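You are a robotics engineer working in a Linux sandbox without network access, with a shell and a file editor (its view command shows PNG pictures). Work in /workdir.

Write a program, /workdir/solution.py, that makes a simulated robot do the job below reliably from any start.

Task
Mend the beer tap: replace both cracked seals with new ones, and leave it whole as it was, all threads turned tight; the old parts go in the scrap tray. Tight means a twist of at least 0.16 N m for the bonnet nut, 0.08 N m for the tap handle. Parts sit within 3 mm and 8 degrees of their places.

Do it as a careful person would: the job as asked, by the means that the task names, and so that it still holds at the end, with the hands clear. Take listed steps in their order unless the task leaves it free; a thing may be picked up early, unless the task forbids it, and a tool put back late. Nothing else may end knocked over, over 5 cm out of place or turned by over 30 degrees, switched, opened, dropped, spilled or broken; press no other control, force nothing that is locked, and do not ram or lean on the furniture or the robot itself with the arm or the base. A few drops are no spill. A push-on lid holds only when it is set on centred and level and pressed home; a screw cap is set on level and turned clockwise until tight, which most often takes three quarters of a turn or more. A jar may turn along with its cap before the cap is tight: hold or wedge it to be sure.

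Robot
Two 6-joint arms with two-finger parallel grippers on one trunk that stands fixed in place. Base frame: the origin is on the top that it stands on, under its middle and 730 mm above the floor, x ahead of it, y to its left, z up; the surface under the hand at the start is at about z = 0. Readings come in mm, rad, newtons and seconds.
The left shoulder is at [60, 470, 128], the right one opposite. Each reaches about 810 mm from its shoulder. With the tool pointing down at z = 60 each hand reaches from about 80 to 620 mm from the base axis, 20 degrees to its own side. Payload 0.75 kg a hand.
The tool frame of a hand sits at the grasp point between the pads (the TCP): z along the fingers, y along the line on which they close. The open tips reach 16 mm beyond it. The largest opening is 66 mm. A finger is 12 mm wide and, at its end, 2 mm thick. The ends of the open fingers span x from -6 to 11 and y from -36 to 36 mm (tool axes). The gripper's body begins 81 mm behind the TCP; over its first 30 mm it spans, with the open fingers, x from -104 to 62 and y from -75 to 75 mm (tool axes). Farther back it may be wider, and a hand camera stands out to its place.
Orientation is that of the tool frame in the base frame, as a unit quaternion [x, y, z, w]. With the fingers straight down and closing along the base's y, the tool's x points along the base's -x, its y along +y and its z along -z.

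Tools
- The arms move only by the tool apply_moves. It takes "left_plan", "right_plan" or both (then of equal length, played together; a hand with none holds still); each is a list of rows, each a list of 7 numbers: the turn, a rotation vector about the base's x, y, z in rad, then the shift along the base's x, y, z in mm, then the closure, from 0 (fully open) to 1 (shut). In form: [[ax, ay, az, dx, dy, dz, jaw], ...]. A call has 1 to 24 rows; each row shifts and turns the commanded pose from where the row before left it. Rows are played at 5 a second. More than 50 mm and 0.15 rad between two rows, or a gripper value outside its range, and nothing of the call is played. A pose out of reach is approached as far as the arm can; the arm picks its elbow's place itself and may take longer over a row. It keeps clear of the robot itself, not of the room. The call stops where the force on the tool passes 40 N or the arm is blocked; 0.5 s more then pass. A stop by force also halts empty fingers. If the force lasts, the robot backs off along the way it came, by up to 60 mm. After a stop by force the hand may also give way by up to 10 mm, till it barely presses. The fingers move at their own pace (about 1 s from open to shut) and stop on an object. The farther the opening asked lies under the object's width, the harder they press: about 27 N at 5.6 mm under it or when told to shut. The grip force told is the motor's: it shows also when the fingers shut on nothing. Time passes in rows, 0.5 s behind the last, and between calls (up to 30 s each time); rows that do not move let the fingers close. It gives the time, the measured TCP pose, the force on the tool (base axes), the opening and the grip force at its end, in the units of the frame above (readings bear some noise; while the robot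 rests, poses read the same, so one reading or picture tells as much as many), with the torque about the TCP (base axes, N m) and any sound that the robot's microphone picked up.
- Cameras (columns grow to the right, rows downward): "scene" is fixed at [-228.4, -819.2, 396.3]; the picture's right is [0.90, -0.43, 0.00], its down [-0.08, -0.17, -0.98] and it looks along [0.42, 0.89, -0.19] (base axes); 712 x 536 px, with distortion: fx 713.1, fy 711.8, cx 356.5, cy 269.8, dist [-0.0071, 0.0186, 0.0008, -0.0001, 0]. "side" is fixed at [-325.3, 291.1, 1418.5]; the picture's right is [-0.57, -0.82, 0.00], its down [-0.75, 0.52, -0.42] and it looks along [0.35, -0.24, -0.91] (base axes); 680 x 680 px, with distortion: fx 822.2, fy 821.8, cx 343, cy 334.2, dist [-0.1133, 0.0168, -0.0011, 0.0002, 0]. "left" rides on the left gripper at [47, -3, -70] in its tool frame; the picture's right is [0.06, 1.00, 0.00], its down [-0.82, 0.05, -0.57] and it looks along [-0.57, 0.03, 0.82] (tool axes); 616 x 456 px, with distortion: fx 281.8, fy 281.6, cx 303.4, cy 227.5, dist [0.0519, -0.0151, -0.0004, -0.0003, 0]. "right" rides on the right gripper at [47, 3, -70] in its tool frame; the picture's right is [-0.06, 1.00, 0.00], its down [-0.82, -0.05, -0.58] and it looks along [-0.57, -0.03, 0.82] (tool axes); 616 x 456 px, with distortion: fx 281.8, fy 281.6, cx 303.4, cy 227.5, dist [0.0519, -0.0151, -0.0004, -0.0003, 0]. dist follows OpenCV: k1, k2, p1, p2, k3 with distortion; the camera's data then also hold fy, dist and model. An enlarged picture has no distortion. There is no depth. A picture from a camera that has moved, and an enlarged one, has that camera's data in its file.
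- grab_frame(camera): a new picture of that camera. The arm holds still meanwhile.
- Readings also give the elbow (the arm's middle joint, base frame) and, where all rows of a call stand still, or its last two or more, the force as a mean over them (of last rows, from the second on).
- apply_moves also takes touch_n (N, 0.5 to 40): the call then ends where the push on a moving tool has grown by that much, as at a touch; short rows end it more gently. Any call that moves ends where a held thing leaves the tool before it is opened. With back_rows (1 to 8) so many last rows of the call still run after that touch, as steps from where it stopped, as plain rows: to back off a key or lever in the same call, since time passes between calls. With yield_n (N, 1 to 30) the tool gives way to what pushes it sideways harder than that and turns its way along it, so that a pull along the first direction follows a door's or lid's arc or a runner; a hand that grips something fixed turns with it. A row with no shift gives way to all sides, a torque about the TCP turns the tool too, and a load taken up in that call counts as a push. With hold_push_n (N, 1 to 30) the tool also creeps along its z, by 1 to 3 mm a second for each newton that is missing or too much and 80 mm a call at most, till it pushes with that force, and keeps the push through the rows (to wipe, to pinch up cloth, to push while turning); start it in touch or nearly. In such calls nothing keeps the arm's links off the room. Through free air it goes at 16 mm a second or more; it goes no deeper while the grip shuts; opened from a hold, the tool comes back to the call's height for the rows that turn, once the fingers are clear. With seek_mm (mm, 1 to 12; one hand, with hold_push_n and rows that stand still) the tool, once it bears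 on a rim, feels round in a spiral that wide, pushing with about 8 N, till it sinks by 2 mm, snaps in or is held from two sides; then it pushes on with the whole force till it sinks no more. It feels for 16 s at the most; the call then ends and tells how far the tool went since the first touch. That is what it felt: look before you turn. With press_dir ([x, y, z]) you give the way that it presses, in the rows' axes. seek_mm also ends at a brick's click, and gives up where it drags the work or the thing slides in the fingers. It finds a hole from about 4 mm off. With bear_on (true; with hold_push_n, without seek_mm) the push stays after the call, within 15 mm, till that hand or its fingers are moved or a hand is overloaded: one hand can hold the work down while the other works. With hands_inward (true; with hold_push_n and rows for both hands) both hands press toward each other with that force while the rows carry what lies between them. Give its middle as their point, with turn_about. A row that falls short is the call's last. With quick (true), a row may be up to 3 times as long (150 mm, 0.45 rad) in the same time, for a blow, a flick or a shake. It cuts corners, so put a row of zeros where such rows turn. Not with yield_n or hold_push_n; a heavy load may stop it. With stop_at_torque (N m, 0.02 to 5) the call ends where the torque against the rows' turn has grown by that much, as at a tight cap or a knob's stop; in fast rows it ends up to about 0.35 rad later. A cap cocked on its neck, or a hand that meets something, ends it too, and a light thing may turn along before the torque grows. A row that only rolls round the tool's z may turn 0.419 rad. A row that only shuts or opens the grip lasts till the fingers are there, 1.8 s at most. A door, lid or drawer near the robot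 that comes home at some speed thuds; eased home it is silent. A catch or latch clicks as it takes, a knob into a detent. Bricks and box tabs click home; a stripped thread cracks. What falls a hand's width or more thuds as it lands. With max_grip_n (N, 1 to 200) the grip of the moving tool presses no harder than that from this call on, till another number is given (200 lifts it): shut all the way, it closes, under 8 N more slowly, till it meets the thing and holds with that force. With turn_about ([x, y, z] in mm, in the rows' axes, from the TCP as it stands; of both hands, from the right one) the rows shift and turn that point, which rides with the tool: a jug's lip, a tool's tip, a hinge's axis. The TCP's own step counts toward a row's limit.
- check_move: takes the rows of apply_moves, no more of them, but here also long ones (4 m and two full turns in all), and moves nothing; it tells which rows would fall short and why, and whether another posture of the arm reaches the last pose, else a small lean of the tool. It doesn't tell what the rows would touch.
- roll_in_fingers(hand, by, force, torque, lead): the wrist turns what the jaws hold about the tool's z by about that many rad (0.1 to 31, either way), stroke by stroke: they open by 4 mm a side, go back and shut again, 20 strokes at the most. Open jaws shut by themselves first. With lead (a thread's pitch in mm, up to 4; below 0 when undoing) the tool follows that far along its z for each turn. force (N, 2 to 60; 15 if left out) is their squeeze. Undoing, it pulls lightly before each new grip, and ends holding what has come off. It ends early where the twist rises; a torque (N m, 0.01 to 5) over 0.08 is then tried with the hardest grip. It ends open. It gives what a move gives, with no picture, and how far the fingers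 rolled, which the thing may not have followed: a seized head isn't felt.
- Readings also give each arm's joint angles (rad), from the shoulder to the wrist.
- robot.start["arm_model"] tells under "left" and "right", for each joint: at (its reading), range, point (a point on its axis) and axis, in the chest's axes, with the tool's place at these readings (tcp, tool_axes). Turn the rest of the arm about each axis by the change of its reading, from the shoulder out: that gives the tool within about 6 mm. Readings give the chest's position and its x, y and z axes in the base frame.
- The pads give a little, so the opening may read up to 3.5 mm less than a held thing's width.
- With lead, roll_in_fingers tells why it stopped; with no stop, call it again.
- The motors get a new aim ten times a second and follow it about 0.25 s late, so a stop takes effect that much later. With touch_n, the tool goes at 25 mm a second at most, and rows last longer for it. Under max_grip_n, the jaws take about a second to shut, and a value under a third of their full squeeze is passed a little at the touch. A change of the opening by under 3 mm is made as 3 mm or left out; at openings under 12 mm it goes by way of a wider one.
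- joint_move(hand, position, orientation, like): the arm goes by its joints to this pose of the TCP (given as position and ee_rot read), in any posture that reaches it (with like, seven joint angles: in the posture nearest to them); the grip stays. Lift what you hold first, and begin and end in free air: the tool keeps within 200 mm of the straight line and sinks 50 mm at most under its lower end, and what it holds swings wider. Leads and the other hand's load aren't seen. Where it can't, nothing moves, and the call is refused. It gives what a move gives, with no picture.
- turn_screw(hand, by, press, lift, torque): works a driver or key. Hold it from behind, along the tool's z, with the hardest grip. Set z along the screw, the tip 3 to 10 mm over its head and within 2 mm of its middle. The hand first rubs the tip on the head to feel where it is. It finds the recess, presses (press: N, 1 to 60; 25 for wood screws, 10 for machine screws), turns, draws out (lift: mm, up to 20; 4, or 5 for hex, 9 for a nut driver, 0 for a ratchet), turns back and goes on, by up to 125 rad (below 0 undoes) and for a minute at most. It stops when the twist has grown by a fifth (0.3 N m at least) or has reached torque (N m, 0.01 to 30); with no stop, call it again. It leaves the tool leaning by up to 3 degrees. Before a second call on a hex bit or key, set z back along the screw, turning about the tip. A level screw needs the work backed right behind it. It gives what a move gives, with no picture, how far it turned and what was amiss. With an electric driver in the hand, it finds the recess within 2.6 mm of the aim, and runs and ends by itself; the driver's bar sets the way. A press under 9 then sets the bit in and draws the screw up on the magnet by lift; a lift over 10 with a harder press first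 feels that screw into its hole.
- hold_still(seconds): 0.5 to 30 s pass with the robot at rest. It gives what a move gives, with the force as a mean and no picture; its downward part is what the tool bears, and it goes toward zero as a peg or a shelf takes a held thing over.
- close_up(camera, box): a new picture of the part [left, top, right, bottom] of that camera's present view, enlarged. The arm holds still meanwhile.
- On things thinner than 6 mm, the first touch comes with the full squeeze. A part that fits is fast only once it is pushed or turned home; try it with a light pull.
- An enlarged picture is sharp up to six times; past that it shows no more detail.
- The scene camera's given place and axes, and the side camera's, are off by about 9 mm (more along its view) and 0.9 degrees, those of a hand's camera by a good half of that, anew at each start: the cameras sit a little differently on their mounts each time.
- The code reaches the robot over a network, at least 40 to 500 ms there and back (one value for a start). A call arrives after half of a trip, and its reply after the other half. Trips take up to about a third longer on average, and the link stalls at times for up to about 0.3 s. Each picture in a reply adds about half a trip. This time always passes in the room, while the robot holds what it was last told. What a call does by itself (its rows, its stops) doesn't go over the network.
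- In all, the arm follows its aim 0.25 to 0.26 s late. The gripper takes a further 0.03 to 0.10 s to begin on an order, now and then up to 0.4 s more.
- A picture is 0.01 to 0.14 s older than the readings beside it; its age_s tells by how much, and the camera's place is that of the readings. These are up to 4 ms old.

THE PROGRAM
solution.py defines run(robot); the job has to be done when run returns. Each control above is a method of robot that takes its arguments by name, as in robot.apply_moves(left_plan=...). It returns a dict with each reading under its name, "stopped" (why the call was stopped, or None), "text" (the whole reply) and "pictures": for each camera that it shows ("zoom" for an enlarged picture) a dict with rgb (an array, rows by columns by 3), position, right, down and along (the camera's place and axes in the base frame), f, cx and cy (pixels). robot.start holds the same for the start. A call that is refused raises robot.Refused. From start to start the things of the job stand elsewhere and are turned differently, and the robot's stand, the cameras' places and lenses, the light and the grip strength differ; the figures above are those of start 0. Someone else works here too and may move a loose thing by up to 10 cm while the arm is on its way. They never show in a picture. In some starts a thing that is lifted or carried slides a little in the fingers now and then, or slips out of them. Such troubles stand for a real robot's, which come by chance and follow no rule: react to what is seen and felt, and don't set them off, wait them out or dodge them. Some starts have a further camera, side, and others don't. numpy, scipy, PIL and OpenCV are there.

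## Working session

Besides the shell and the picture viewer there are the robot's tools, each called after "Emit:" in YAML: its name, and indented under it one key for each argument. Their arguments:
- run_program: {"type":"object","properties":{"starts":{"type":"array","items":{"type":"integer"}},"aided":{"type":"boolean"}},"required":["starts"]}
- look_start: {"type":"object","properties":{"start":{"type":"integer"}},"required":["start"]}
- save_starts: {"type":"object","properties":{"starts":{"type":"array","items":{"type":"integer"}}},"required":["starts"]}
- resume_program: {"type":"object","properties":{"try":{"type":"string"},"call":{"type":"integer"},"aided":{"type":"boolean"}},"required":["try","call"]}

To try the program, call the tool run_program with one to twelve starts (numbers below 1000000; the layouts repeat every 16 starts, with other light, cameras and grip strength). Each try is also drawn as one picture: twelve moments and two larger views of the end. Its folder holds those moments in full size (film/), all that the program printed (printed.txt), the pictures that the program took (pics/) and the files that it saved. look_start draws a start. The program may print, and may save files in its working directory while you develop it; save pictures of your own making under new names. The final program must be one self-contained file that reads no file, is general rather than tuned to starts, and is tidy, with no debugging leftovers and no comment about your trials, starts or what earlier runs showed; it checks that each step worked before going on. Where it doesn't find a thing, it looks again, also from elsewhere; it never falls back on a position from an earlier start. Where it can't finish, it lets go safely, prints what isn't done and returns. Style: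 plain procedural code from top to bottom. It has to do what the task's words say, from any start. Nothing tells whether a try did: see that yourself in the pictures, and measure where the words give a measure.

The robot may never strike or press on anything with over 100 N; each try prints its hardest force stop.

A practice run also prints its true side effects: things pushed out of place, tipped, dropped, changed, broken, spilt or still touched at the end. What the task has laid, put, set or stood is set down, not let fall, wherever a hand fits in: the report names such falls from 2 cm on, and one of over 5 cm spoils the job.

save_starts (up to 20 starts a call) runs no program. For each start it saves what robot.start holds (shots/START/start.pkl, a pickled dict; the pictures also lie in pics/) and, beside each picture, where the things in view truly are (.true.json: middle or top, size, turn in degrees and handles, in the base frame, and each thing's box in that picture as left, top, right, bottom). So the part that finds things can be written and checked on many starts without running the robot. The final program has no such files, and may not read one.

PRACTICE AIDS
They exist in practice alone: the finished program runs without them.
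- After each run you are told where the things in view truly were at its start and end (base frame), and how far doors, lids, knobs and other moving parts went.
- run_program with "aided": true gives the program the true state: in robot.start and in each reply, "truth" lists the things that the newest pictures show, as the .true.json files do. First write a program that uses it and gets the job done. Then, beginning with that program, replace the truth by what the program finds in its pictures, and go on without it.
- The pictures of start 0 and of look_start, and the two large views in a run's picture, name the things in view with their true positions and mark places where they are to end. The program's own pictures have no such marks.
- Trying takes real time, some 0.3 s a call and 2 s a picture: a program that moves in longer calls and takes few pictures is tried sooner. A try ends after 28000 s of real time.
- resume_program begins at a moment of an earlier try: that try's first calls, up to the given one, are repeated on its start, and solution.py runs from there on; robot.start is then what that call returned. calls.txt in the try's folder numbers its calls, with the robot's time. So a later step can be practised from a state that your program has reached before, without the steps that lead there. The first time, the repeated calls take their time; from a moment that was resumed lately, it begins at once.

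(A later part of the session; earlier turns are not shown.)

Emit:
run_program:
  starts: [0,1,3,6,9,10]
  aided: true

```text
start 0: the program ran to its end; ended at 1075 s after 534 calls; force stops 0; side effects: none; picture: runs/051_start0/film.png
truly, at the start (base frame, mm): new seal middle [105.0, 112.0, 5.0], turned 77.0 degrees; tap lever middle [125.0, -50.0, 109.0], turned -90.0 degrees; new seal middle [159.0, -115.0, 11.0], turned -80.0 degrees; bonnet nut middle [125.0, -50.0, 103.0], turned -90.0 degrees; tap handle middle [125.0, -50.0, 175.0], turned -90.0 degrees; scrap tray middle [77.0, -318.0, 13.0], turned -82.0 degrees; leaflet middle [359.0, 35.0, 133.0], turned -88.0 degrees; spares block middle [196.0, 199.0, 8.0], turned -78.0 degrees
truly, at the end (base frame, mm): new seal middle [125.0, -49.0, 93.0], turned 45.0 degrees; tap lever middle [124.0, -50.0, 109.0], turned -90.0 degrees; new seal middle [124.0, -50.0, 113.0], turned -150.0 degrees; bonnet nut middle [125.0, -50.0, 103.0], turned -68.0 degrees; tap handle middle [124.0, -50.0, 175.0], turned -47.0 degrees; cracked seal middle [70.0, -294.0, 9.0], turned -39.0 degrees; scrap tray middle [77.0, -318.0, 13.0], turned -82.0 degrees; spares block middle [196.0, 199.0, 8.0], turned -78.0 degrees; leaflet middle [359.0, 35.0, 133.0], turned -88.0 degrees
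done 534
321  upper new seal can't be lined up with the tap

start 1: the program ran to its end; ended at 704 s after 368 calls; force stops 0; side effects: none; picture: runs/051_start1/film.png
truly, at the start (base frame, mm): new seal middle [215.0, 105.0, 5.0], turned 67.0 degrees; tap lever middle [125.0, 0.0, 109.0], turned -90.0 degrees; new seal middle [203.0, -21.0, 13.0], turned -179.0 degrees; bonnet nut middle [125.0, 0.0, 103.0], turned -90.0 degrees; tap handle middle [125.0, 0.0, 175.0], turned -90.0 degrees; tap scrap top [190.0, -241.0, 4.0], turned -59.0 degrees; leaflet middle [411.0, 43.0, 133.0], turned -89.0 degrees; scrap tray middle [190.0, -241.0, 13.0], turned -59.0 degrees; spares block middle [201.0, 243.0, 8.0], turned -68.0 degrees
truly, at the end (base frame, mm): new seal middle [122.0, 0.0, 95.0], turned 157.0 degrees; tap lever middle [121.0, 0.0, 112.0], turned -87.0 degrees; new seal middle [203.0, -21.0, 13.0], turned -179.0 degrees; bonnet nut middle [236.0, -120.0, 20.0], turned -122.0 degrees; tap handle middle [120.0, -124.0, 35.0], turned -172.0 degrees; cracked seal middle [198.0, -260.0, 9.0], turned -108.0 degrees; cracked seal middle [176.0, -222.0, 9.0], turned -84.0 degrees; tap scrap top [190.0, -241.0, 4.0], turned -59.0 degrees; leaflet middle [411.0, 43.0, 133.0], turned -89.0 degrees; scrap tray middle [190.0, -241.0, 13.0], turned -59.0 degrees; spares block middle [201.0, 243.0, 8.0], turned -68.0 degrees
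368 ['307 == 9 fit the upper new seal'] Trouble("the right hand can't get at the upper new seal") 
312  upper new seal isn't where it was | 320  upper new seal isn't where it was | 332  upper new seal isn't where it was | 344  upper new seal isn't where it was | 356  right hand can't get at the upper new seal | 368  right hand can't get at the upper new seal

start 3: the program ran to its end; ended at 1282 s after 700 calls; force stops 0; side effects: tap seal is still touched; picture: runs/051_start3/film.png
truly, at the start (base frame, mm): new seal middle [317.0, 185.0, 5.0], turned 43.0 degrees; tap lever middle [175.0, 0.0, 109.0], turned -90.0 degrees; new seal middle [81.0, 6.0, 5.0], turned -64.0 degrees; bonnet nut middle [175.0, 0.0, 103.0], turned -90.0 degrees; tap handle middle [175.0, 0.0, 175.0], turned -90.0 degrees; tap scrap top [175.0, -274.0, 4.0], turned -107.0 degrees; leaflet middle [469.0, 99.0, 133.0], turned -90.0 degrees; spares block middle [215.0, 199.0, 8.0], turned -106.0 degrees; scrap tray middle [175.0, -274.0, 13.0], turned -107.0 degrees
truly, at the end (base frame, mm): new seal middle [172.0, -2.0, 152.0], turned -23.0 degrees; tap lever middle [173.0, -2.0, 108.0], turned -90.0 degrees; new seal middle [288.0, 135.0, 5.0], turned -15.0 degrees; bonnet nut middle [264.0, -119.0, 20.0], turned -122.0 degrees; tap handle middle [176.0, -118.0, 35.0], turned -175.0 degrees; cracked seal middle [186.0, -257.0, 9.0], turned -81.0 degrees; tap scrap top [175.0, -274.0, 4.0], turned -107.0 degrees; spares block middle [215.0, 199.0, 8.0], turned -106.0 degrees; scrap tray middle [175.0, -274.0, 13.0], turned -107.0 degrees; leaflet middle [469.0, 99.0, 133.0], turned -90.0 degrees
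700 ['342 == 9 fit the upper new seal'] Trouble('the upper new seal has slipped out of the fingers') 
247  lower cracked seal has slipped out of the fingers | 355  upper new seal hasn't followed the finger | 429  upper new seal isn't in its seat | 502  upper new seal isn't in its seat | 576  upper new seal isn't in its seat | 648  upper new seal isn't in its seat | 700  upper new seal has slipped out of the fingers

start 6: the program ran to its end; ended at 988 s after 516 calls; force stops 0; side effects: none; picture: runs/051_start6/film.png
truly, at the start (base frame, mm): new seal middle [304.0, 284.0, 5.0], turned -72.0 degrees; tap lever middle [275.0, -50.0, 109.0], turned -90.0 degrees; new seal middle [174.0, 6.0, 5.0], turned -10.0 degrees; bonnet nut middle [275.0, -50.0, 103.0], turned -90.0 degrees; tap handle middle [275.0, -50.0, 175.0], turned -90.0 degrees; tap scrap top [292.0, -284.0, 4.0], turned -63.0 degrees; spares block middle [190.0, 137.0, 8.0], turned -55.0 degrees; scrap tray middle [292.0, -284.0, 13.0], turned -63.0 degrees; leaflet middle [535.0, -81.0, 133.0], turned -76.0 degrees
truly, at the end (base frame, mm): new seal middle [275.0, -51.0, 113.0], turned 12.0 degrees; tap lever middle [275.0, -51.0, 109.0], turned -89.0 degrees; new seal middle [276.0, -51.0, 93.0], turned 48.0 degrees; bonnet nut middle [275.0, -50.0, 103.0], turned 118.0 degrees; tap handle middle [275.0, -51.0, 175.0], turned 68.0 degrees; cracked seal middle [301.0, -304.0, 9.0], turned -109.0 degrees; cracked seal middle [276.0, -261.0, 9.0], turned -132.0 degrees; tap scrap top [292.0, -284.0, 4.0], turned -63.0 degrees; scrap tray middle [292.0, -284.0, 13.0], turned -63.0 degrees; spares block middle [190.0, 137.0, 8.0], turned -55.0 degrees; leaflet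 middle [535.0, -81.0, 133.0], turned -76.0 degrees
done 516
292  lever doesn't go down into its place

start 9: the program ran to its end; ended at 698 s after 383 calls; force stops 3, the hardest at 62 N; side effects: none; picture: runs/051_start9/film.png
truly, at the start (base frame, mm): new seal middle [261.0, 200.0, 5.0], turned -57.0 degrees; tap lever middle [175.0, -50.0, 109.0], turned -90.0 degrees; new seal middle [258.0, -23.0, 13.0], turned 24.0 degrees; bonnet nut middle [175.0, -50.0, 103.0], turned -90.0 degrees; tap handle middle [175.0, -50.0, 175.0], turned -90.0 degrees; tap scrap top [217.0, -260.0, 4.0], turned -80.0 degrees; leaflet middle [426.0, -15.0, 133.0], turned -84.0 degrees; scrap tray middle [217.0, -260.0, 13.0], turned -80.0 degrees; spares block middle [120.0, 61.0, 8.0], turned -115.0 degrees
truly, at the end (base frame, mm): new seal middle [175.0, -51.0, 93.0], turned 68.0 degrees; tap lever middle [175.0, -50.0, 110.0], turned -90.0 degrees; new seal middle [251.0, -26.0, 13.0], turned 22.0 degrees; bonnet nut middle [110.0, -234.0, 20.0], turned -109.0 degrees; tap handle middle [110.0, -154.0, 35.0], turned -161.0 degrees; cracked seal middle [222.0, -284.0, 9.0], turned -126.0 degrees; cracked seal middle [228.0, -237.0, 9.0], turned -109.0 degrees; tap scrap top [217.0, -260.0, 4.0], turned -80.0 degrees; spares block middle [120.0, 61.0, 8.0], turned -115.0 degrees; leaflet middle [426.0, -15.0, 133.0], turned -84.0 degrees; scrap tray middle [217.0, -260.0, 13.0], turned -80.0 degrees
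383 ['321 == 9 fit the upper new seal'] Trouble('the right arm was stopped on its way: stopped in row 5 (right hand): the force on the tool passed its limit at 53 N (the readings are from after the stop); the commanded pose is now the measured one') 
326  upper new seal isn't where it was | 331  right arm was stopped on its way: stopped in row 4 (right hand): the force on the tool passed its limit at 62 N (the readings are from after the stop); the commanded pose is now the measured one | 362  upper new seal isn't in the fingers | 367  right arm was stopped on its way: stopped in row 3 (right hand): the force on the tool passed its limit at 51

start 10: the program ran to its end; ended at 330 s after 185 calls; force stops 0; side effects: tap washer old is still touched; picture: runs/051_start10/film.png
truly, at the start (base frame, mm): new seal middle [354.0, 111.0, 11.0], turned 109.0 degrees; tap lever middle [275.0, 50.0, 109.0], turned -90.0 degrees; new seal middle [145.0, 49.0, 5.0], turned -161.0 degrees; bonnet nut middle [275.0, 50.0, 103.0], turned -90.0 degrees; tap handle middle [275.0, 50.0, 175.0], turned -90.0 degrees; tap scrap top [275.0, -165.0, 4.0], turned -58.0 degrees; scrap tray middle [275.0, -165.0, 13.0], turned -58.0 degrees; spares block middle [238.0, 242.0, 8.0], turned -58.0 degrees; leaflet middle [542.0, 112.0, 133.0], turned -93.0 degrees
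truly, at the end (base frame, mm): new seal middle [354.0, 111.0, 11.0], turned 109.0 degrees; tap lever middle [274.0, 50.0, 110.0], turned -94.0 degrees; new seal middle [145.0, 49.0, 5.0], turned -161.0 degrees; bonnet nut middle [358.0, 199.0, 20.0], turned 18.0 degrees; tap handle middle [186.0, 134.0, 35.0], turned -25.0 degrees; cracked seal middle [274.0, 51.0, 93.0], turned -101.0 degrees; cracked seal middle [270.0, 51.0, 265.0], turned -89.0 degrees; tap scrap top [275.0, -165.0, 4.0], turned -58.0 degrees; spares block middle [238.0, 242.0, 8.0], turned -58.0 degrees; leaflet middle [542.0, 112.0, 133.0], turned -93.0 degrees; scrap tray middle [275.0, -165.0, 13.0], turned -58.0 degrees
185 ['154 == 3 scrap the upper cracked seal'] Trouble('there is no way to bring the upper cracked seal to its place') 
175 re is no way to bring the upper cracked seal to its place | 177 re is no way to bring the upper cracked seal to its place | 179 re is no way to bring the upper cracked seal to its place | 181 re is no way to bring the upper cracked seal to its place | 183 re is no way to bring the upper cracked seal to its place | 185 re is no way to bring the upper cracked seal to its place
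```

```bash
cd /workdir; cat nt.sh fs.py; ./nt.sh 051_start1 280 332 'settled|down'
```

```text
#!/bin/bash
# nt.sh RUN a b
awk -v a=${2:-0} -v b=${3:-9999} '$1+0>=a && $1+0<=b && $1 ~ /^[0-9]+$/' runs/$1/notes.txt | grep -v "${4:-travel}" | tr -s ' ' | cut -c1-230
"""fs.py run:a:b ... -> contact sheet of overlays"""
import sys,glob,cv2
from refit import sheet
ims=[]
for s in sys.argv[1:]:
    d,a,b=s.split(':')
    for f in sorted(glob.glob(f'runs/{d}/fit_*.jpg')):
        if int(a)<=int(f.split('_')[-2])<=int(b):
            im=cv2.imread(f); cv2.putText(im,d[4:],(5,25),0,.8,(0,255,255),2); ims.append(im)
sheet(ims); print(len(ims))
280 ERR lever [0.6 -0.8 -1.5] tool [-0.7 -0.8 1.4]
280 settled 0 [0.4 0.0 3.2] lag [1.7 -0.9 -1.4] elbow 0.95 [-0.5 -0.0 0.5]
281 in hand 0.47 5 [-2.8 -0.7 40.5] [0.5 -7.9 0.0]
281 travel left [127.5 4.0 185.7] via [181.8 185.7] merit 0.00
283 ERR lever [2.8 -0.9 -2.5] tool [-3.2 -0.9 2.1]
283 settled 0 [0.1 1.1 2.3] lag [1.7 -0.4 -0.1] elbow 0.90 [-0.3 -0.1 0.1]
284 in hand 0.80 1 [0.7 0.1 39.7] [-0.0 -2.5 0.0]
284 travel left [127.1 3.6 184.9] via [183.1 184.9] merit 0.00
287 ERR lever [1.2 0.3 -0.6] tool [-1.2 0.3 0.5]
287 settled 1 [-0.3 1.1 0.4] lag [1.5 0.6 7.7] elbow 0.92 [-0.7 -0.2 -0.5]
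288 in hand 0.95 1 [1.2 0.1 39.1] [0.1 0.2 -0.0]
289 tap left 0.81 216 [-0.4 -0.2 -0.0] [0.0 -0.1 -0.0]
293 ERR lever [0.6 -0.9 -0.4] tool [-0.7 -0.8 0.4]
293 settled 3 [0.3 -0.2 -0.6] lag [1.8 0.1 7.8] elbow 1.00 [-0.1 0.0 0.0]
293 down 31 [-0.3 0.1 31.6] 0.00
294 down 27 [-0.1 0.1 28.7] 0.00
295 down 23 [0.1 0.7 23.7] 0.20
296 down 19 [-0.1 0.5 20.7] -0.30
297 down 15 [0.1 0.0 18.3] 0.20
298 down 11 [0.0 0.9 13.7] -0.70
299 down 7 [0.0 0.6 10.6] 0.40
300 down 3 [0.1 0.9 6.9] 0.10
301 down -1 [0.3 0.6 4.0] 2.20
302 down -2.50 [0.4 0.3 3.4] 1.80
303 down -4.00 [0.7 0.0 3.1] 4.30
306 tap left 0.72 274 [-0.1 -0.0 0.0] [-0.1 0.1 0.0]
307 part lever 0.52 [-2.0 0.3 -0.6] [-0.2 -0.3 0.0]
307 TRUTH [(w seal,122,0,95,157,11),( lever,121,0,112,-87,9),(w seal,203,-21,13,-179,0),(et nut,236,-120,20,-122,0),(handle,120,-124,35,-172,0)]
307 == 9 fit the upper new seal
307 ready? right 16.66
307 TAKE right upper new seal
308 grip 16.96 [4.0 6.9 -0.0 -30.0]
308 travel left [230.0 360.0 200.0] via [176.9 200.0] merit 0.00
309 travel right [201.2 -17.7 59.6] via [199.7 59.6] merit 0.00
311 tap right 0.88 99 [-2.1 -2.1 -0.3] [-0.5 -0.2 0.2]
312 loose upper new seal 0.00 [196.9 -15.2 5.6] 0 0
312 TROUBLE the upper new seal isn't where it was
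314 FIND upper new seal
315 travel right [241.9 -15.2 70.7] via [98.3 70.7] merit 0.00
317 loose upper new seal 0.85 [202.6 -19.5 6.3] 1 8
317 ready? right 15.51
317 TAKE right upper new seal
318 grip 15.81 [2.1 7.7 -0.0 -15.0]
318 travel right [207.4 -20.8 59.6] via [70.2 59.6] merit 0.00
320 loose upper new seal 0.00 [202.6 -19.5 5.6] 0 0
320 TROUBLE the upper new seal isn't where it was
322 FIND upper new seal
323 travel right [202.6 -19.5 70.7] via [100.7 100.7] merit 0.00
326 tap right 0.78 218 [2.1 -1.6 2.0] [-0.4 0.5 -0.3]
327 loose upper new seal 0.98 [202.6 -20.1 7.5] 1 9
327 ready? right 15.51
327 TAKE right upper new seal
328 grip 15.81 [2.1 7.7 -0.0 -15.0]
328 travel right [207.4 -21.4 59.6] via [104.6 104.6] merit 0.00
331 tap right 0.82 102 [-2.3 1.6 0.8] [0.4 -0.2 0.2]
332 loose upper new seal 0.00 [202.6 -20.1 5.6] 0 0
332 TROUBLE the upper new seal isn't where it was
```

```bash
cd /workdir; python fs.py 051_start1:305:332; ./nt.sh 051_start1 230 280 'settled|travel'
```

```text
10
230 down 4 [-1.2 -0.1 4.2] -2.30
231 down 2.50 [-1.3 -0.6 2.5] 1.10
232 down 1.00 [-0.7 -0.5 1.5] 0.90
233 down -0.50 [-0.6 -0.1 -0.3] 0.50
236 loose lower cracked seal 0.81 [201.0 -256.9 2.6] 0 8
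236 TRUTH [(w seal,215,105,5,67,0),( lever,231,359,169,-87,0),(w seal,203,-21,13,-179,0),(et nut,236,-120,20,-122,0),(handle,120,-124,35,-172,0),(d seal,198,-260,9,-108,0),(d seal,176,-222,9,-84,0)]
236 == 7 fit the lower new seal
236 ready? right 9.91
236 TAKE right lower new seal
237 grip 10.21 [8.0 0.0 -0.0 -90.0]
237 travel right [218.0 100.6 53.4] via [126.7 126.7] merit 0.00
239 loose lower new seal 0.84 [215.0 108.3 0.6] 3 8
242 settled 0 [0.6 1.9 0.8] lag [0.1 1.9 1.6] elbow 0.65 [0.5 -0.4 0.1]
243 part lower new seal 0.70 [0.0 -0.4 0.8] [0.2 0.1 -0.0]
246 settled 2 [0.5 0.1 0.8] lag [-0.1 2.5 -0.2] elbow 0.69 [-0.0 0.1 -0.2]
251 pinch 21.40 21.60 1.03
256 pinch 20.90 19.80 2.67
256 gap 19.80
258 in hand 0.81 5 [3.0 0.1 17.6] [0.2 -6.3 0.0]
258 travel right [129.6 3.4 140.6] via [94.5 140.6] merit 0.00
261 ERR lower new seal [0.8 0.2 0.0] tool [-0.8 0.2 -0.1]
261 settled 1 [-0.8 -1.3 0.8] lag [-1.2 0.7 9.8] elbow 1.03 [0.7 -0.1 0.1]
262 in hand 0.79 5 [3.3 0.1 17.1] [0.5 -6.4 0.0]
263 tap right 0.84 206 [0.0 0.1 0.0] [-0.1 0.2 -0.0]
269 ERR lower new seal [1.2 -0.2 0.3] tool [-1.1 -0.1 -0.5]
269 settled 5 [-0.2 0.1 -1.5] lag [-1.3 1.0 4.2] elbow 1.13 [-0.4 -0.3 0.2]
269 down 9 [0.2 -0.1 10.5] 0.00
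270 down 5 [-0.7 0.2 7.4] -1.20
271 down 1 [-0.6 -0.1 4.5] 0.20
272 down -0.50 [-0.6 -0.2 3.5] 1.70
273 down -2.00 [-0.8 -0.1 2.7] 4.30
276 tap right 0.85 264 [-0.4 0.1 0.0] [-0.0 -0.1 0.1]
277 part lower new seal 0.48 [-1.6 0.1 1.0] [-0.2 -3.4 0.0]
277 TRUTH [(w seal,123,0,95,157,12),( lever,231,359,169,-86,0),(w seal,203,-21,13,-179,0),(et nut,236,-120,20,-122,0),(handle,120,-124,35,-172,0)]
277 == 8 put the lever back
277 travel right [230.0 -360.0 200.0] via [126.4 200.0] merit 0.00
278 travel left [125.6 3.7 185.1] via [194.4 185.1] merit 0.00
280 ERR lever [0.6 -0.8 -1.5] tool [-0.7 -0.8 1.4]
280 settled 0 [0.4 0.0 3.2] lag [1.7 -0.9 -1.4] elbow 0.95 [-0.5 -0.0 0.5]
```

View /workdir/tmp/m.png

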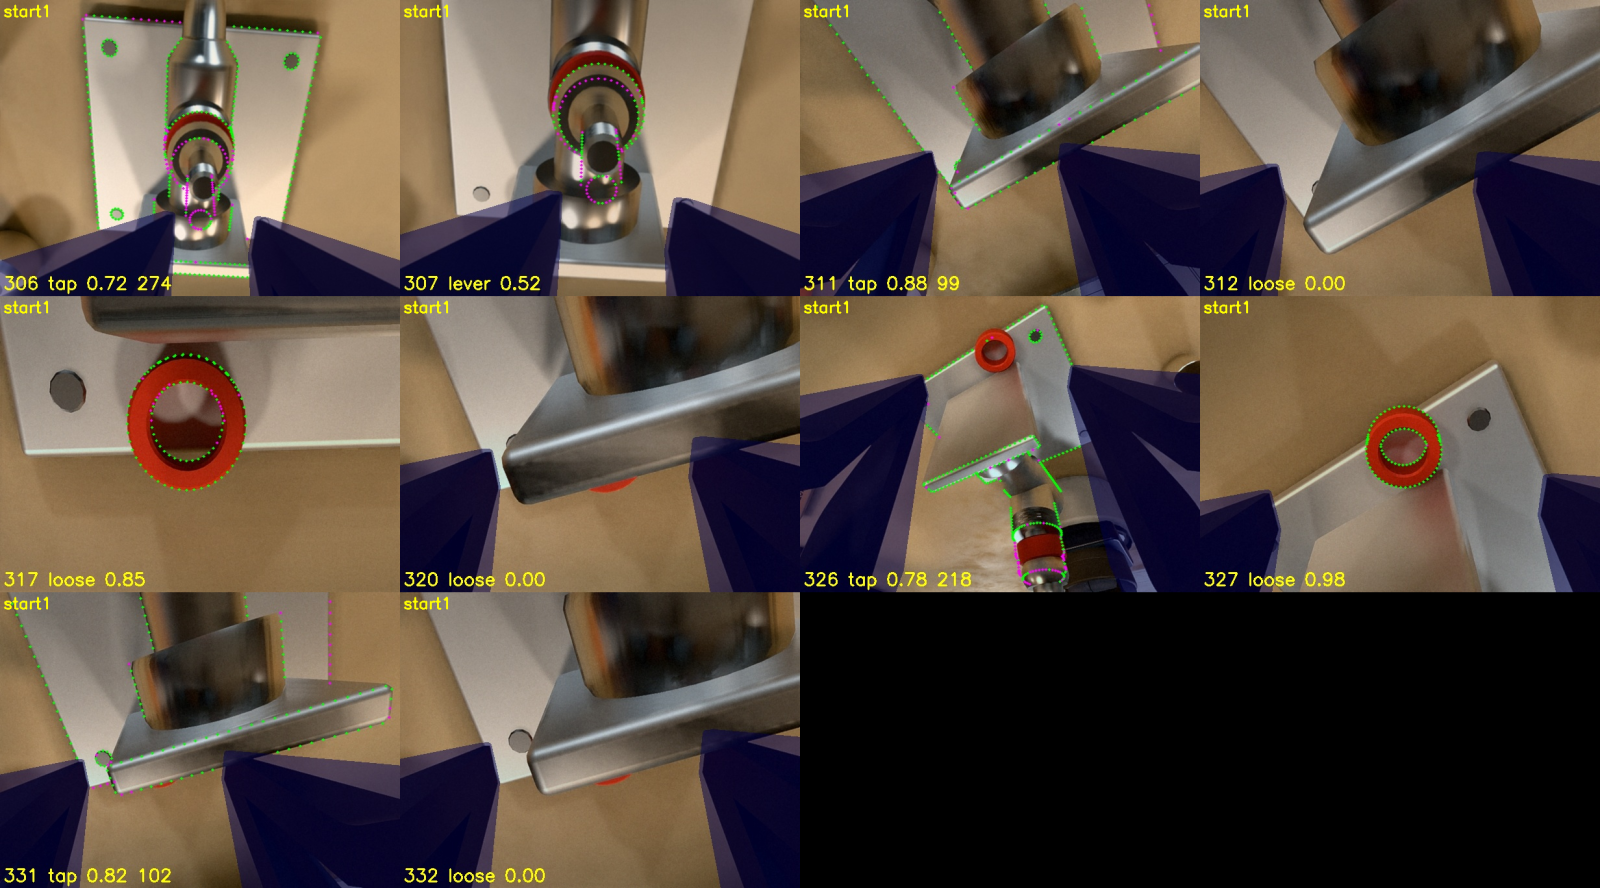

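```bash
cd /workdir; ./nt.sh 051_start3 342 502 'settled|travel|pinch'; python fs.py 051_start3:342:431
```

```text
342 part lever 0.58 [0.2 1.8 -0.4] [-1.2 -0.6 0.0]
342 TRUTH [(w seal,225,-109,5,-118,180),( lever,175,2,107,-90,3),(w seal,81,6,5,-64,0),(et nut,264,-119,20,-122,0),(handle,176,-118,35,-175,0)]
342 == 9 fit the upper new seal
342 ready? left inf
342 HOOK left
343 grip 24.90 [-0.0 -8.0 0.0 -0.0]
343 travel left [85.2 52.5 53.5] via [179.6 83.5] merit -0.11
345 tap left 0.73 155 [-2.2 2.0 0.3] [-0.5 0.8 -0.4]
346 loose upper new seal 0.82 [84.2 18.4 -0.5] 1 8
350 settled 1 [0.0 -0.7 -2.0] lag [-0.4 -0.4 -3.0] elbow 1.52 [0.8 0.2 -0.2]
351 part upper new seal 0.82 [0.2 -0.4 0.5] [0.1 0.3 -0.0]
352 settled 0 [-0.0 -0.2 0.1] lag [-0.4 -0.5 -2.9] elbow 1.52 [0.4 0.1 0.1]
355 loose upper new seal 0.43 [102.9 75.7 7.0] 28 00000032000400000000000030
355 TROUBLE the upper new seal hasn't followed the finger
357 FIND upper new seal
358 travel left [84.4 78.0 64.5] via [100.0 64.5] merit 0.00
360 tap left 0.90 89 [1.5 0.3 0.1] [0.2 -0.4 0.2]
361 loose upper new seal 0.45 [96.3 40.6 6.0] 31 00000000400040000000000000
361 travel left [50.0 170.0 335.0] via [61.4 335.0] merit 0.00
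363 travel left [140.0 170.0 335.0] via [330.8 335.0] merit 0.00
365 travel left [230.0 170.0 335.0] via [336.6 335.0] merit 0.00
367 travel left [320.0 170.0 335.0] via [337.4 335.0] merit 0.00
369 travel left [230.0 360.0 200.0] via [338.9 200.0] merit 0.00
370 travel right [50.0 -170.0 335.0] via [197.4 335.0] merit 0.00
372 travel right [140.0 -170.0 335.0] via [334.8 335.0] merit 0.00
374 travel right [230.0 -170.0 335.0] via [334.6 335.0] merit 0.00
376 travel right [320.0 -170.0 335.0] via [335.0 335.0] merit 0.00
378 tap left 0.70 93 [1.6 -0.3 -1.4] [0.1 -0.2 0.3]
378 tap left 0.80 340 [1.2 -2.8 0.7] [0.2 -0.6 0.1]
378 tap left 0.88 198 [2.3 -0.9 1.1] [0.3 -0.5 0.0]
378 tap left 0.00 0 [-0.0 0.0 0.0] [0.0 0.0 0.0]
378 tap left 0.00 0 [-0.0 0.0 0.0] [0.0 0.0 0.0]
378 tap right 0.99 89 [-0.0 1.6 -0.9] [-0.7 0.1 1.0]
378 tap right 0.91 356 [-3.2 2.1 -1.5] [0.6 -0.1 1.0]
378 tap right 0.88 295 [-4.1 0.2 0.5] [1.2 -0.2 0.1]
378 tap right 1.00 43 [0.0 0.6 0.7] [0.6 0.0 -0.1]
378 tap right 1.00 43 [0.0 -0.0 1.2] [0.6 0.1 -0.1]
378 spot [350.4 11.5 8.0]
379 travel right [230.0 -360.0 200.0] via [335.4 200.0] merit 0.00
380 travel left [350.4 11.5 64.5] via [200.0 64.5] merit 0.00
382 loose upper new seal 0.00 [350.4 11.5 0.0] 0 0
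382 spot [225.9 -97.7 8.0]
383 travel left [230.0 360.0 200.0] via [66.3 200.0] merit 0.00
384 travel right [225.9 -97.7 64.5] via [196.9 64.5] merit 0.00
386 loose upper new seal 0.95 [223.2 -95.3 -1.8] 2 9
386 ready? right 15.29
386 TAKE right upper new seal
387 grip 15.59 [4.1 15.5 -0.0 165.0]
387 travel right [224.5 -95.7 54.1] via [99.1 99.1] merit 0.00
390 loose upper new seal 0.76 [223.3 -101.8 -4.7] 3 77400000002222000000000000
390 grip 12.59 [-0.0 -0.0 0.0 15.0]
390 travel right [226.1 -101.1 53.9] via [98.9 98.9] merit 0.00
393 loose upper new seal 0.92 [222.6 -95.3 3.6] 2 9
393 grip 14.80 [2.1 7.7 -0.0 -15.0]
393 travel right [227.4 -96.5 53.4] via [50.7 53.4] merit 0.00
395 loose upper new seal 0.83 [223.6 -97.7 -2.3] 2 8
398 settled 0 [0.3 0.0 -0.4] lag [-0.8 -0.2 -10.4] elbow 1.65 [-0.5 0.4 0.7]
399 part upper new seal 0.72 [-0.1 0.2 -0.2] [0.2 0.3 -0.0]
400 settled 0 [-0.1 0.3 0.9] lag [-0.9 -0.1 -10.0] elbow 1.65 [-0.1 0.0 0.1]
405 pinch 21.40 21.40 2.13
405 gap 21.40
407 in hand 0.97 5 [3.3 -0.0 17.5] [-0.0 -6.7 0.0]
407 travel right [178.3 15.6 182.8] via [160.2 182.8] merit 0.00
409 ERR upper new seal [-8.0 4.7 -1.1] tool [-4.6 8.1 0.6]
409 settled 0 [0.7 -2.1 5.5] lag [-0.5 -1.2 -5.5] elbow 0.57 [2.3 -1.9 -0.1]
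410 in hand 0.96 5 [3.4 -0.0 17.5] [-0.1 -6.4 0.0]
411 tap right 0.74 237 [8.0 -3.0 1.0] [-0.5 -0.0 -1.0]
413 ERR upper new seal [-0.5 1.1 0.9] tool [-1.0 0.5 -1.0]
413 settled 1 [0.5 -0.1 -0.0] lag [-0.5 -1.8 -1.6] elbow 0.70 [0.8 -0.8 -0.1]
413 down 44 [-0.5 0.1 44.1] 0.00
414 down 40 [0.7 -0.2 39.9] -0.80
415 down 36 [0.6 -0.0 35.3] -1.50
416 down 32 [0.6 -0.2 31.6] -1.10
417 down 28 [0.4 -0.9 28.3] -3.60
418 down 24 [0.3 -0.3 24.3] -1.40
419 down 20 [0.5 -0.3 21.3] -2.60
420 down 16 [0.4 -0.5 17.2] -1.50
421 down 12 [0.2 -1.3 12.8] -2.10
422 down 8 [0.5 -0.8 10.6] -2.60
423 down 4 [0.3 -1.3 6.1] -2.30
424 down 0 [0.2 -1.7 1.6] -1.90
425 down -1.50 [0.2 -1.7 0.3] -2.70
428 tap right 0.75 252 [0.1 0.2 -0.7] [-0.2 0.2 -0.5]
429 part upper new seal 0.81 [-0.6 -2.6 -2.5] [3.3 0.3 -0.0]
429 TROUBLE the upper new seal isn't in its seat
431 FIND upper new seal
432 travel right [230.0 -360.0 200.0] via [211.2 200.0] merit 0.00
433 travel left [178.1 10.3 173.0] via [199.7 188.0] merit 0.00
435 tap left 0.76 313 [-4.7 1.5 -0.6] [-0.2 0.8 -0.1]
436 part upper new seal 0.46 [-0.5 -2.9 -0.8] [0.5 -0.7 0.0]
436 ready? right 7.76
436 TAKE right upper new seal
437 grip 8.06 [0.5 -0.7 0.0 88.7]
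437 travel left [230.0 360.0 200.0] via [176.6 200.0] merit -0.15
438 travel right [177.5 10.1 162.2] via [206.2 162.2] merit 0.00
440 tap right 0.75 271 [0.1 -0.3 -1.7] [-0.0 -0.1 -0.2]
441 part upper new seal 0.77 [0.2 0.5 -2.3] [1.6 1.0 0.0]
445 settled 1 [0.7 0.6 -4.1] lag [-0.1 -0.6 -8.8] elbow 1.08 [-0.8 0.1 -0.1]
446 tap right 0.69 224 [0.3 0.3 0.2] [-0.0 -0.0 -0.2]
446 tap right 0.69 222 [0.3 0.3 0.2] [-0.0 -0.0 -0.3]
447 part upper new seal 0.75 [-0.2 -0.1 -0.4] [0.1 -0.1 -0.0]
449 settled 1 [0.2 0.5 -0.3] lag [0.1 0.5 -12.3] elbow 1.11 [-0.4 0.1 -0.2]
454 pinch 21.40 23.00 8.27
459 pinch 21.90 23.00 3.70
464 pinch 22.40 23.00 3.53
469 pinch 22.90 23.00 0.40
474 pinch 22.40 23.00 2.53
474 gap 23.00
476 in hand 0.98 5 [0.2 -0.0 16.3] [-0.1 -0.9 0.0]
476 travel right [178.1 10.7 182.1] via [178.3 182.1] merit 0.00
478 ERR upper new seal [0.3 1.8 -1.2] tool [-1.9 -0.3 1.2]
478 settled 0 [-0.3 -0.9 2.4] lag [-0.1 -0.0 -11.0] elbow 0.85 [0.4 -0.0 0.1]
479 in hand 0.97 5 [0.2 -0.0 16.4] [-0.2 -1.0 0.0]
480 tap right 0.80 290 [0.0 0.2 0.9] [-0.0 0.1 0.3]
484 ERR upper new seal [0.3 1.1 -0.6] tool [-1.1 -0.3 0.5]
484 settled 3 [-0.3 -0.1 1.4] lag [-0.4 -0.7 -1.4] elbow 0.90 [0.4 0.0 -0.0]
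484 down 44 [0.3 0.1 42.6] 0.00
485 down 40 [0.2 0.2 39.5] 0.50
486 down 36 [0.3 -0.3 35.2] -1.00
487 down 32 [-0.1 -0.6 31.3] 0.20
488 down 28 [-0.0 0.2 29.0] -0.40
489 down 24 [-0.1 0.3 26.4] 0.20
490 down 20 [-0.3 -0.2 21.2] -0.10
491 down 16 [-0.3 -0.1 18.4] 0.00
492 down 12 [-0.4 -0.8 14.6] -0.30
493 down 8 [-0.5 -0.4 11.9] -0.50
494 down 4 [-0.6 -1.2 7.4] -0.50
495 down 0 [-0.3 -0.7 5.1] 0.10
496 down -4 [-0.3 -0.6 2.6] -0.30
497 down -5.50 [-0.7 -0.3 1.5] 0.30
498 down -7.00 [-0.4 -0.8 -0.4] -0.10
501 tap right 0.74 255 [-0.1 -0.0 -0.4] [-0.2 0.1 -0.3]
502 part upper new seal 0.76 [-0.8 -2.2 -3.0] [1.4 -0.8 0.0]
502 TROUBLE the upper new seal isn't in its seat
28
```

View /workdir/tmp/m.png

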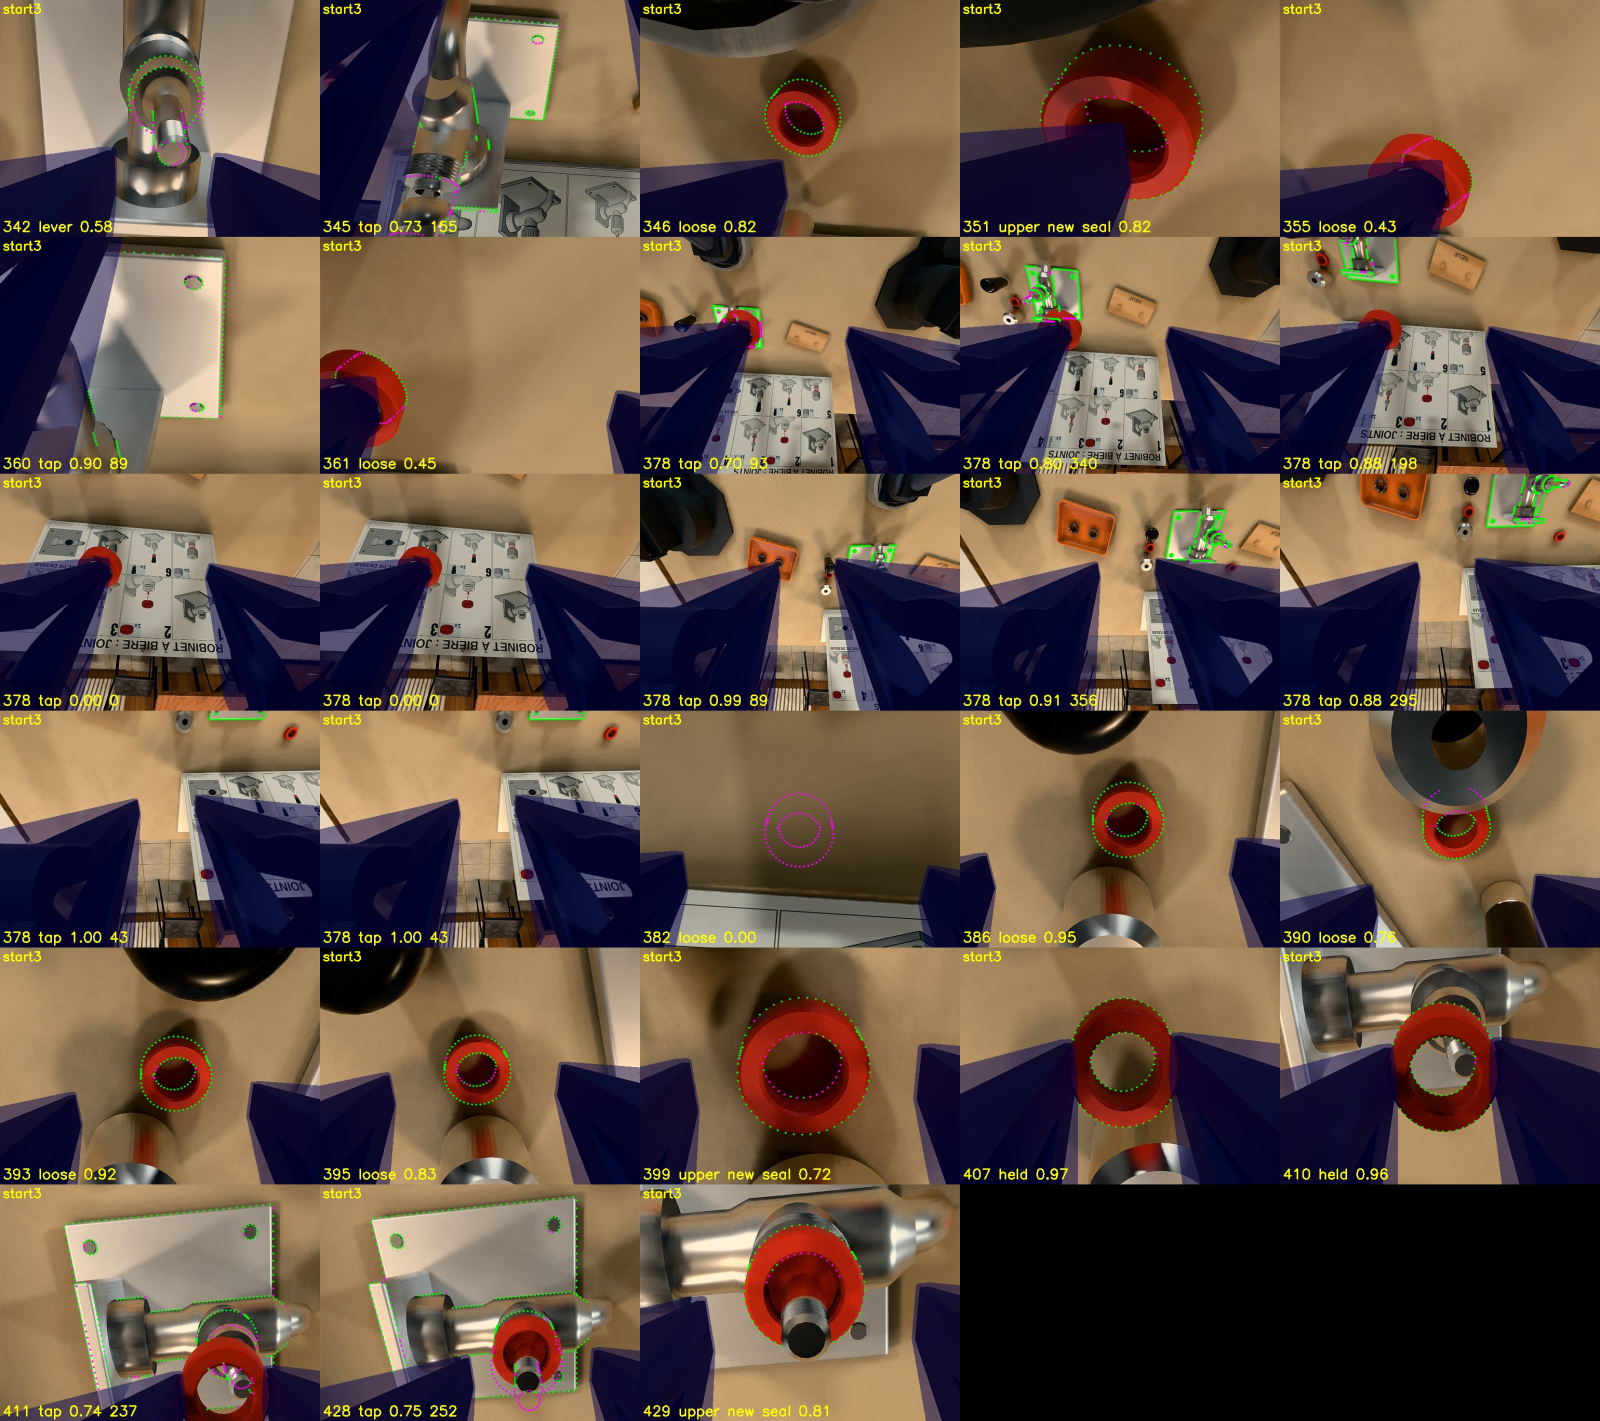

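```bash
cd /workdir; ./nt.sh 051_start3 225 342 'settled|travel|pinch'; python fs.py 051_start3:240:342; cat lg.py
```

```text
227 settled 2 [0.2 0.1 1.7] lag [0.9 -0.1 1.4] elbow 0.99 [-0.2 0.1 0.0]
229 gap 7.40
231 in hand 0.97 1 [1.3 -0.0 37.0] [0.1 -0.5 0.0]
231 travel left [230.0 360.0 200.0] via [184.3 200.0] merit 0.00
232 TRUTH [(w seal,309,59,5,44,0),( lever,175,0,159,-90,1),(w seal,81,6,5,-64,0),(et nut,264,-119,20,-122,0),(handle,176,-118,35,-175,0),(d seal,175,0,93,-90,0)]
232 == 6 scrap the lower cracked seal
232 travel right [185.0 -270.0 150.0] via [198.1 150.0] merit 0.00
234 tray [2.5 0.0 0.0]
234 ready? right 7.89
234 TAKE right lower cracked seal
235 grip 8.19 [0.0 -0.0 0.0 -1.3]
235 travel right [181.0 10.2 144.0] via [149.5 144.0] merit 0.00
237 tap right 0.93 325 [-0.1 -0.0 1.8] [0.1 0.0 -0.3]
238 part lower cracked seal 0.41 [-1.3 -0.5 1.2] [-0.4 -0.4 0.0]
241 settled 0 [-0.5 1.0 -3.6] lag [-0.6 1.4 -3.2] elbow 1.05 [0.2 0.0 0.2]
242 tap right 0.89 285 [0.0 -0.2 -0.2] [-0.1 -0.0 -0.3]
243 part lower cracked seal 0.40 [-0.3 1.0 0.9] [0.1 -0.0 0.0]
244 settled 0 [-0.4 0.3 0.6] lag [-0.8 1.6 -2.9] elbow 1.07 [0.2 -0.1 -0.1]
246 gap 20.30
247 STOP right stopped in row 5 (right hand): the held thing left the tool; the commanded pose is now the measured one
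247 TROUBLE the lower cracked seal has slipped out of the fingers
249 FIND lower cracked seal
250 travel right [178.1 10.3 154.0] via [183.5 154.0] merit 0.00
252 tap right 0.94 346 [0.2 0.1 0.0] [0.0 0.0 0.3]
253 part lower cracked seal 0.69 [0.4 0.0 -0.8] [0.3 -0.5 0.0]
253 travel right [187.5 -270.0 150.0] via [151.3 150.0] merit 0.00
255 tray [0.0 -2.5 0.0]
255 ready? right 7.99
255 TAKE right lower cracked seal
256 grip 8.29 [0.3 -0.5 0.0 -1.3]
256 travel right [181.2 10.1 143.2] via [153.5 143.2] merit 0.00
258 tap right 0.96 343 [-0.2 0.1 -0.3] [-0.0 -0.1 -0.1]
259 part lower cracked seal 0.41 [-1.2 -0.4 0.3] [-0.8 -0.0 -0.0]
263 settled 1 [-0.6 -1.2 -0.7] lag [-1.3 -0.3 -12.5] elbow 1.06 [-0.5 0.2 -0.3]
264 tap right 0.89 279 [0.2 -0.2 0.1] [-0.0 -0.0 -0.3]
265 part lower cracked seal 0.73 [1.2 0.4 -0.4] [0.4 0.0 0.0]
267 settled 1 [0.3 0.3 1.3] lag [-1.4 -0.3 -11.9] elbow 1.09 [-0.0 -0.2 0.2]
269 gap 24.60
271 in hand 0.83 1 [2.6 0.0 17.3] [-0.0 1.0 0.0]
271 SET DOWN right lower cracked seal [181.3 -295.7 4.0]
271 travel right [183.5 -295.1 66.4] via [131.7 81.4] merit 0.00
273 settled 0 [1.3 -0.5 1.8] lag [-0.8 -0.6 -10.9] elbow 2.34 [-0.6 -0.4 -0.2]
274 in hand 0.95 1 [2.6 0.0 17.4] [-0.1 1.3 0.0]
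275 settled 0 [-0.0 -1.0 1.1] lag [-0.8 -1.1 -10.4] elbow 2.40 [-0.3 0.1 -0.1]
275 down 8 [0.0 1.1 6.9] 0.00
276 down 4 [-0.3 0.4 3.8] -0.80
277 down 2.50 [-0.3 0.7 2.0] 0.10
278 down 1.00 [-1.0 0.2 0.7] 0.30
281 loose lower cracked seal 0.88 [181.3 -296.6 5.2] 1 8
281 TRUTH [(w seal,309,59,5,44,0),( lever,231,353,173,-89,2),(w seal,81,6,5,-64,0),(et nut,264,-119,20,-122,0),(handle,176,-118,35,-175,0),(d seal,172,-303,9,-75,0)]
281 == 7 fit the lower new seal
281 ready? right 9.17
281 TAKE right lower new seal
282 grip 9.47 [8.0 -0.0 0.0 -90.0]
282 travel right [308.6 66.3 53.4] via [120.7 120.7] merit 0.00
284 loose lower new seal 0.87 [312.7 65.9 -2.4] 1 8
284 grip 9.08 [0.0 0.0 -0.0 -60.0]
284 travel right [314.2 63.4 53.9] via [57.1 53.9] merit 0.00
286 loose lower new seal 0.87 [313.1 66.4 -1.0] 1 8
290 settled 1 [-0.1 1.8 2.6] lag [-0.7 0.6 -8.9] elbow 0.48 [1.0 0.3 -0.3]
291 part lower new seal 0.96 [-0.1 0.3 0.4] [0.1 0.4 0.0]
292 settled 0 [-0.1 0.5 -1.4] lag [-0.7 0.8 -9.6] elbow 0.51 [0.1 0.2 0.1]
297 pinch 21.40 21.10 2.20
297 gap 21.10
299 in hand 0.97 5 [3.9 0.0 18.4] [-0.0 0.4 0.0]
299 travel right [181.9 10.2 142.0] via [79.0 129.4 142.0] merit 0.00
301 ERR lower new seal [0.4 -0.7 -0.4] tool [-0.4 -0.7 0.4]
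301 settled 0 [-0.6 -1.3 5.2] lag [-1.1 0.2 -5.4] elbow 1.01 [-0.1 -0.8 -0.3]
302 in hand 0.96 5 [3.9 -0.0 18.3] [0.0 0.4 -0.0]
303 tap right 0.93 229 [-0.0 0.2 -0.4] [0.1 0.1 0.2]
307 ERR lower new seal [0.7 -0.2 -0.3] tool [-0.7 -0.2 0.3]
307 settled 3 [0.3 0.2 -0.9] lag [-1.0 -0.3 -10.2] elbow 1.07 [-0.1 0.1 -0.1]
307 down 9 [-0.3 -0.2 9.9] 0.00
308 down 5 [-0.5 0.1 6.4] 1.40
309 down 1 [-0.3 0.5 3.4] 1.20
310 down -0.50 [-0.3 0.3 1.5] 1.40
311 down -2.00 [-0.4 0.3 1.1] 2.00
312 down -3.50 [-0.5 0.2 -0.6] 3.10
315 tap right 0.89 274 [-0.3 -0.2 0.2] [-0.1 -0.1 -0.2]
316 part lower new seal 0.53 [-1.4 0.3 1.3] [-1.1 0.8 0.0]
316 TRUTH [(w seal,173,0,95,112,12),( lever,231,353,173,-89,2),(w seal,81,6,5,-64,0),(et nut,264,-119,20,-122,0),(handle,176,-118,35,-175,0)]
316 == 8 put the lever back
316 travel right [230.0 -360.0 200.0] via [122.8 200.0] merit 0.00
317 travel left [179.8 10.2 182.1] via [197.4 182.1] merit 0.00
319 ERR lever [1.0 0.3 -0.3] tool [-1.0 0.4 0.3]
319 settled 0 [-0.8 0.7 -4.0] lag [0.5 0.2 -1.7] elbow 0.83 [-0.0 0.4 0.1]
320 in hand 0.97 1 [1.3 0.1 36.4] [-0.3 -0.8 0.0]
321 tap left 0.86 227 [0.1 -0.5 -0.0] [0.2 0.1 0.0]
324 ERR lever [0.3 -0.0 0.5] tool [-0.2 -0.0 -0.5]
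324 settled 2 [-0.3 -0.2 0.5] lag [0.1 0.9 5.7] elbow 0.92 [-0.3 0.0 -0.0]
324 down 31 [0.3 0.0 30.5] 0.00
325 down 27 [0.6 0.5 26.4] -0.80
326 down 23 [0.5 -0.4 24.3] -1.10
327 down 19 [0.5 -0.0 20.8] 0.00
328 down 15 [0.5 0.7 15.2] -0.50
329 down 11 [0.7 0.4 12.9] -1.60
330 down 7 [0.5 0.5 9.5] -1.00
331 down 3 [0.3 0.5 5.5] -0.30
332 down -1 [0.5 0.3 3.2] -0.30
333 down -2.50 [0.4 0.5 2.3] 0.30
334 down -4.00 [0.4 0.3 0.5] -0.90
335 down -5.50 [0.4 0.5 -0.9] -0.20
336 down -7.00 [0.3 0.3 -1.6] -0.60
337 down -8.50 [0.3 0.2 -2.1] 1.50
338 down -10.00 [0.6 -0.2 -2.4] 5.10
341 tap left 0.76 272 [0.3 0.2 0.1] [0.1 -0.0 0.0]
342 part lever 0.58 [0.2 1.8 -0.4] [-1.2 -0.6 0.0]
342 TRUTH [(w seal,225,-109,5,-118,180),( lever,175,2,107,-90,3),(w seal,81,6,5,-64,0),(et nut,264,-119,20,-122,0),(handle,176,-118,35,-175,0)]
342 == 9 fit the upper new seal
342 ready? left inf
342 HOOK left
24
import sys,pickle,numpy as np,re
d=sys.argv[1]; a,b=int(sys.argv[2]),int(sys.argv[3]); pat=sys.argv[4:] 
L=pickle.load(open(f'runs/{d}/log.pkl','rb')); base=int(open(f'runs/{d}/notes.txt').read().split()[0])
if ' == 0 ' in open(f'runs/{d}/notes.txt').readline(): base=0
for i,(n,k,r) in enumerate(L):
    c=base+i
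    if not a<=c<=b: continue
    h='left' if 'left_plan' in k or k.get('camera')=='left' or k.get('hand')=='left' else 'right'
    s=f'{c} {n[:5]} {h[0]}'
    if n=='apply_moves':
        P=np.array(k[h+'_plan']); s+=' %d d%s j%.2f'%(len(P),P[:,3:6].sum(0).round(1),P[-1,6])+''.join(f' {x}={v}' for x,v in k.items() if 'plan' not in x)
    if h+'_position' in r: s+=f" p{r[h+'_position']} F{r[h+'_wrist_force']} M{r[h+'_moment'][2]} g{r[h+'_finger_gap']}/{r[h+'_finger_force']} q{r[h+'_joint angles'][6]:.2f} {r['stopped'] or ''} {r.get('sound') or ''}"
    if n=='close_up' and pat: s+=' '+str([(t['name'],t.get('centre'),t.get('yaw'),t.get('tilt')) for t in r.get('truth',[]) if any(p in t['name'] for p in pat)])
    print(s.replace(', ',','))
```

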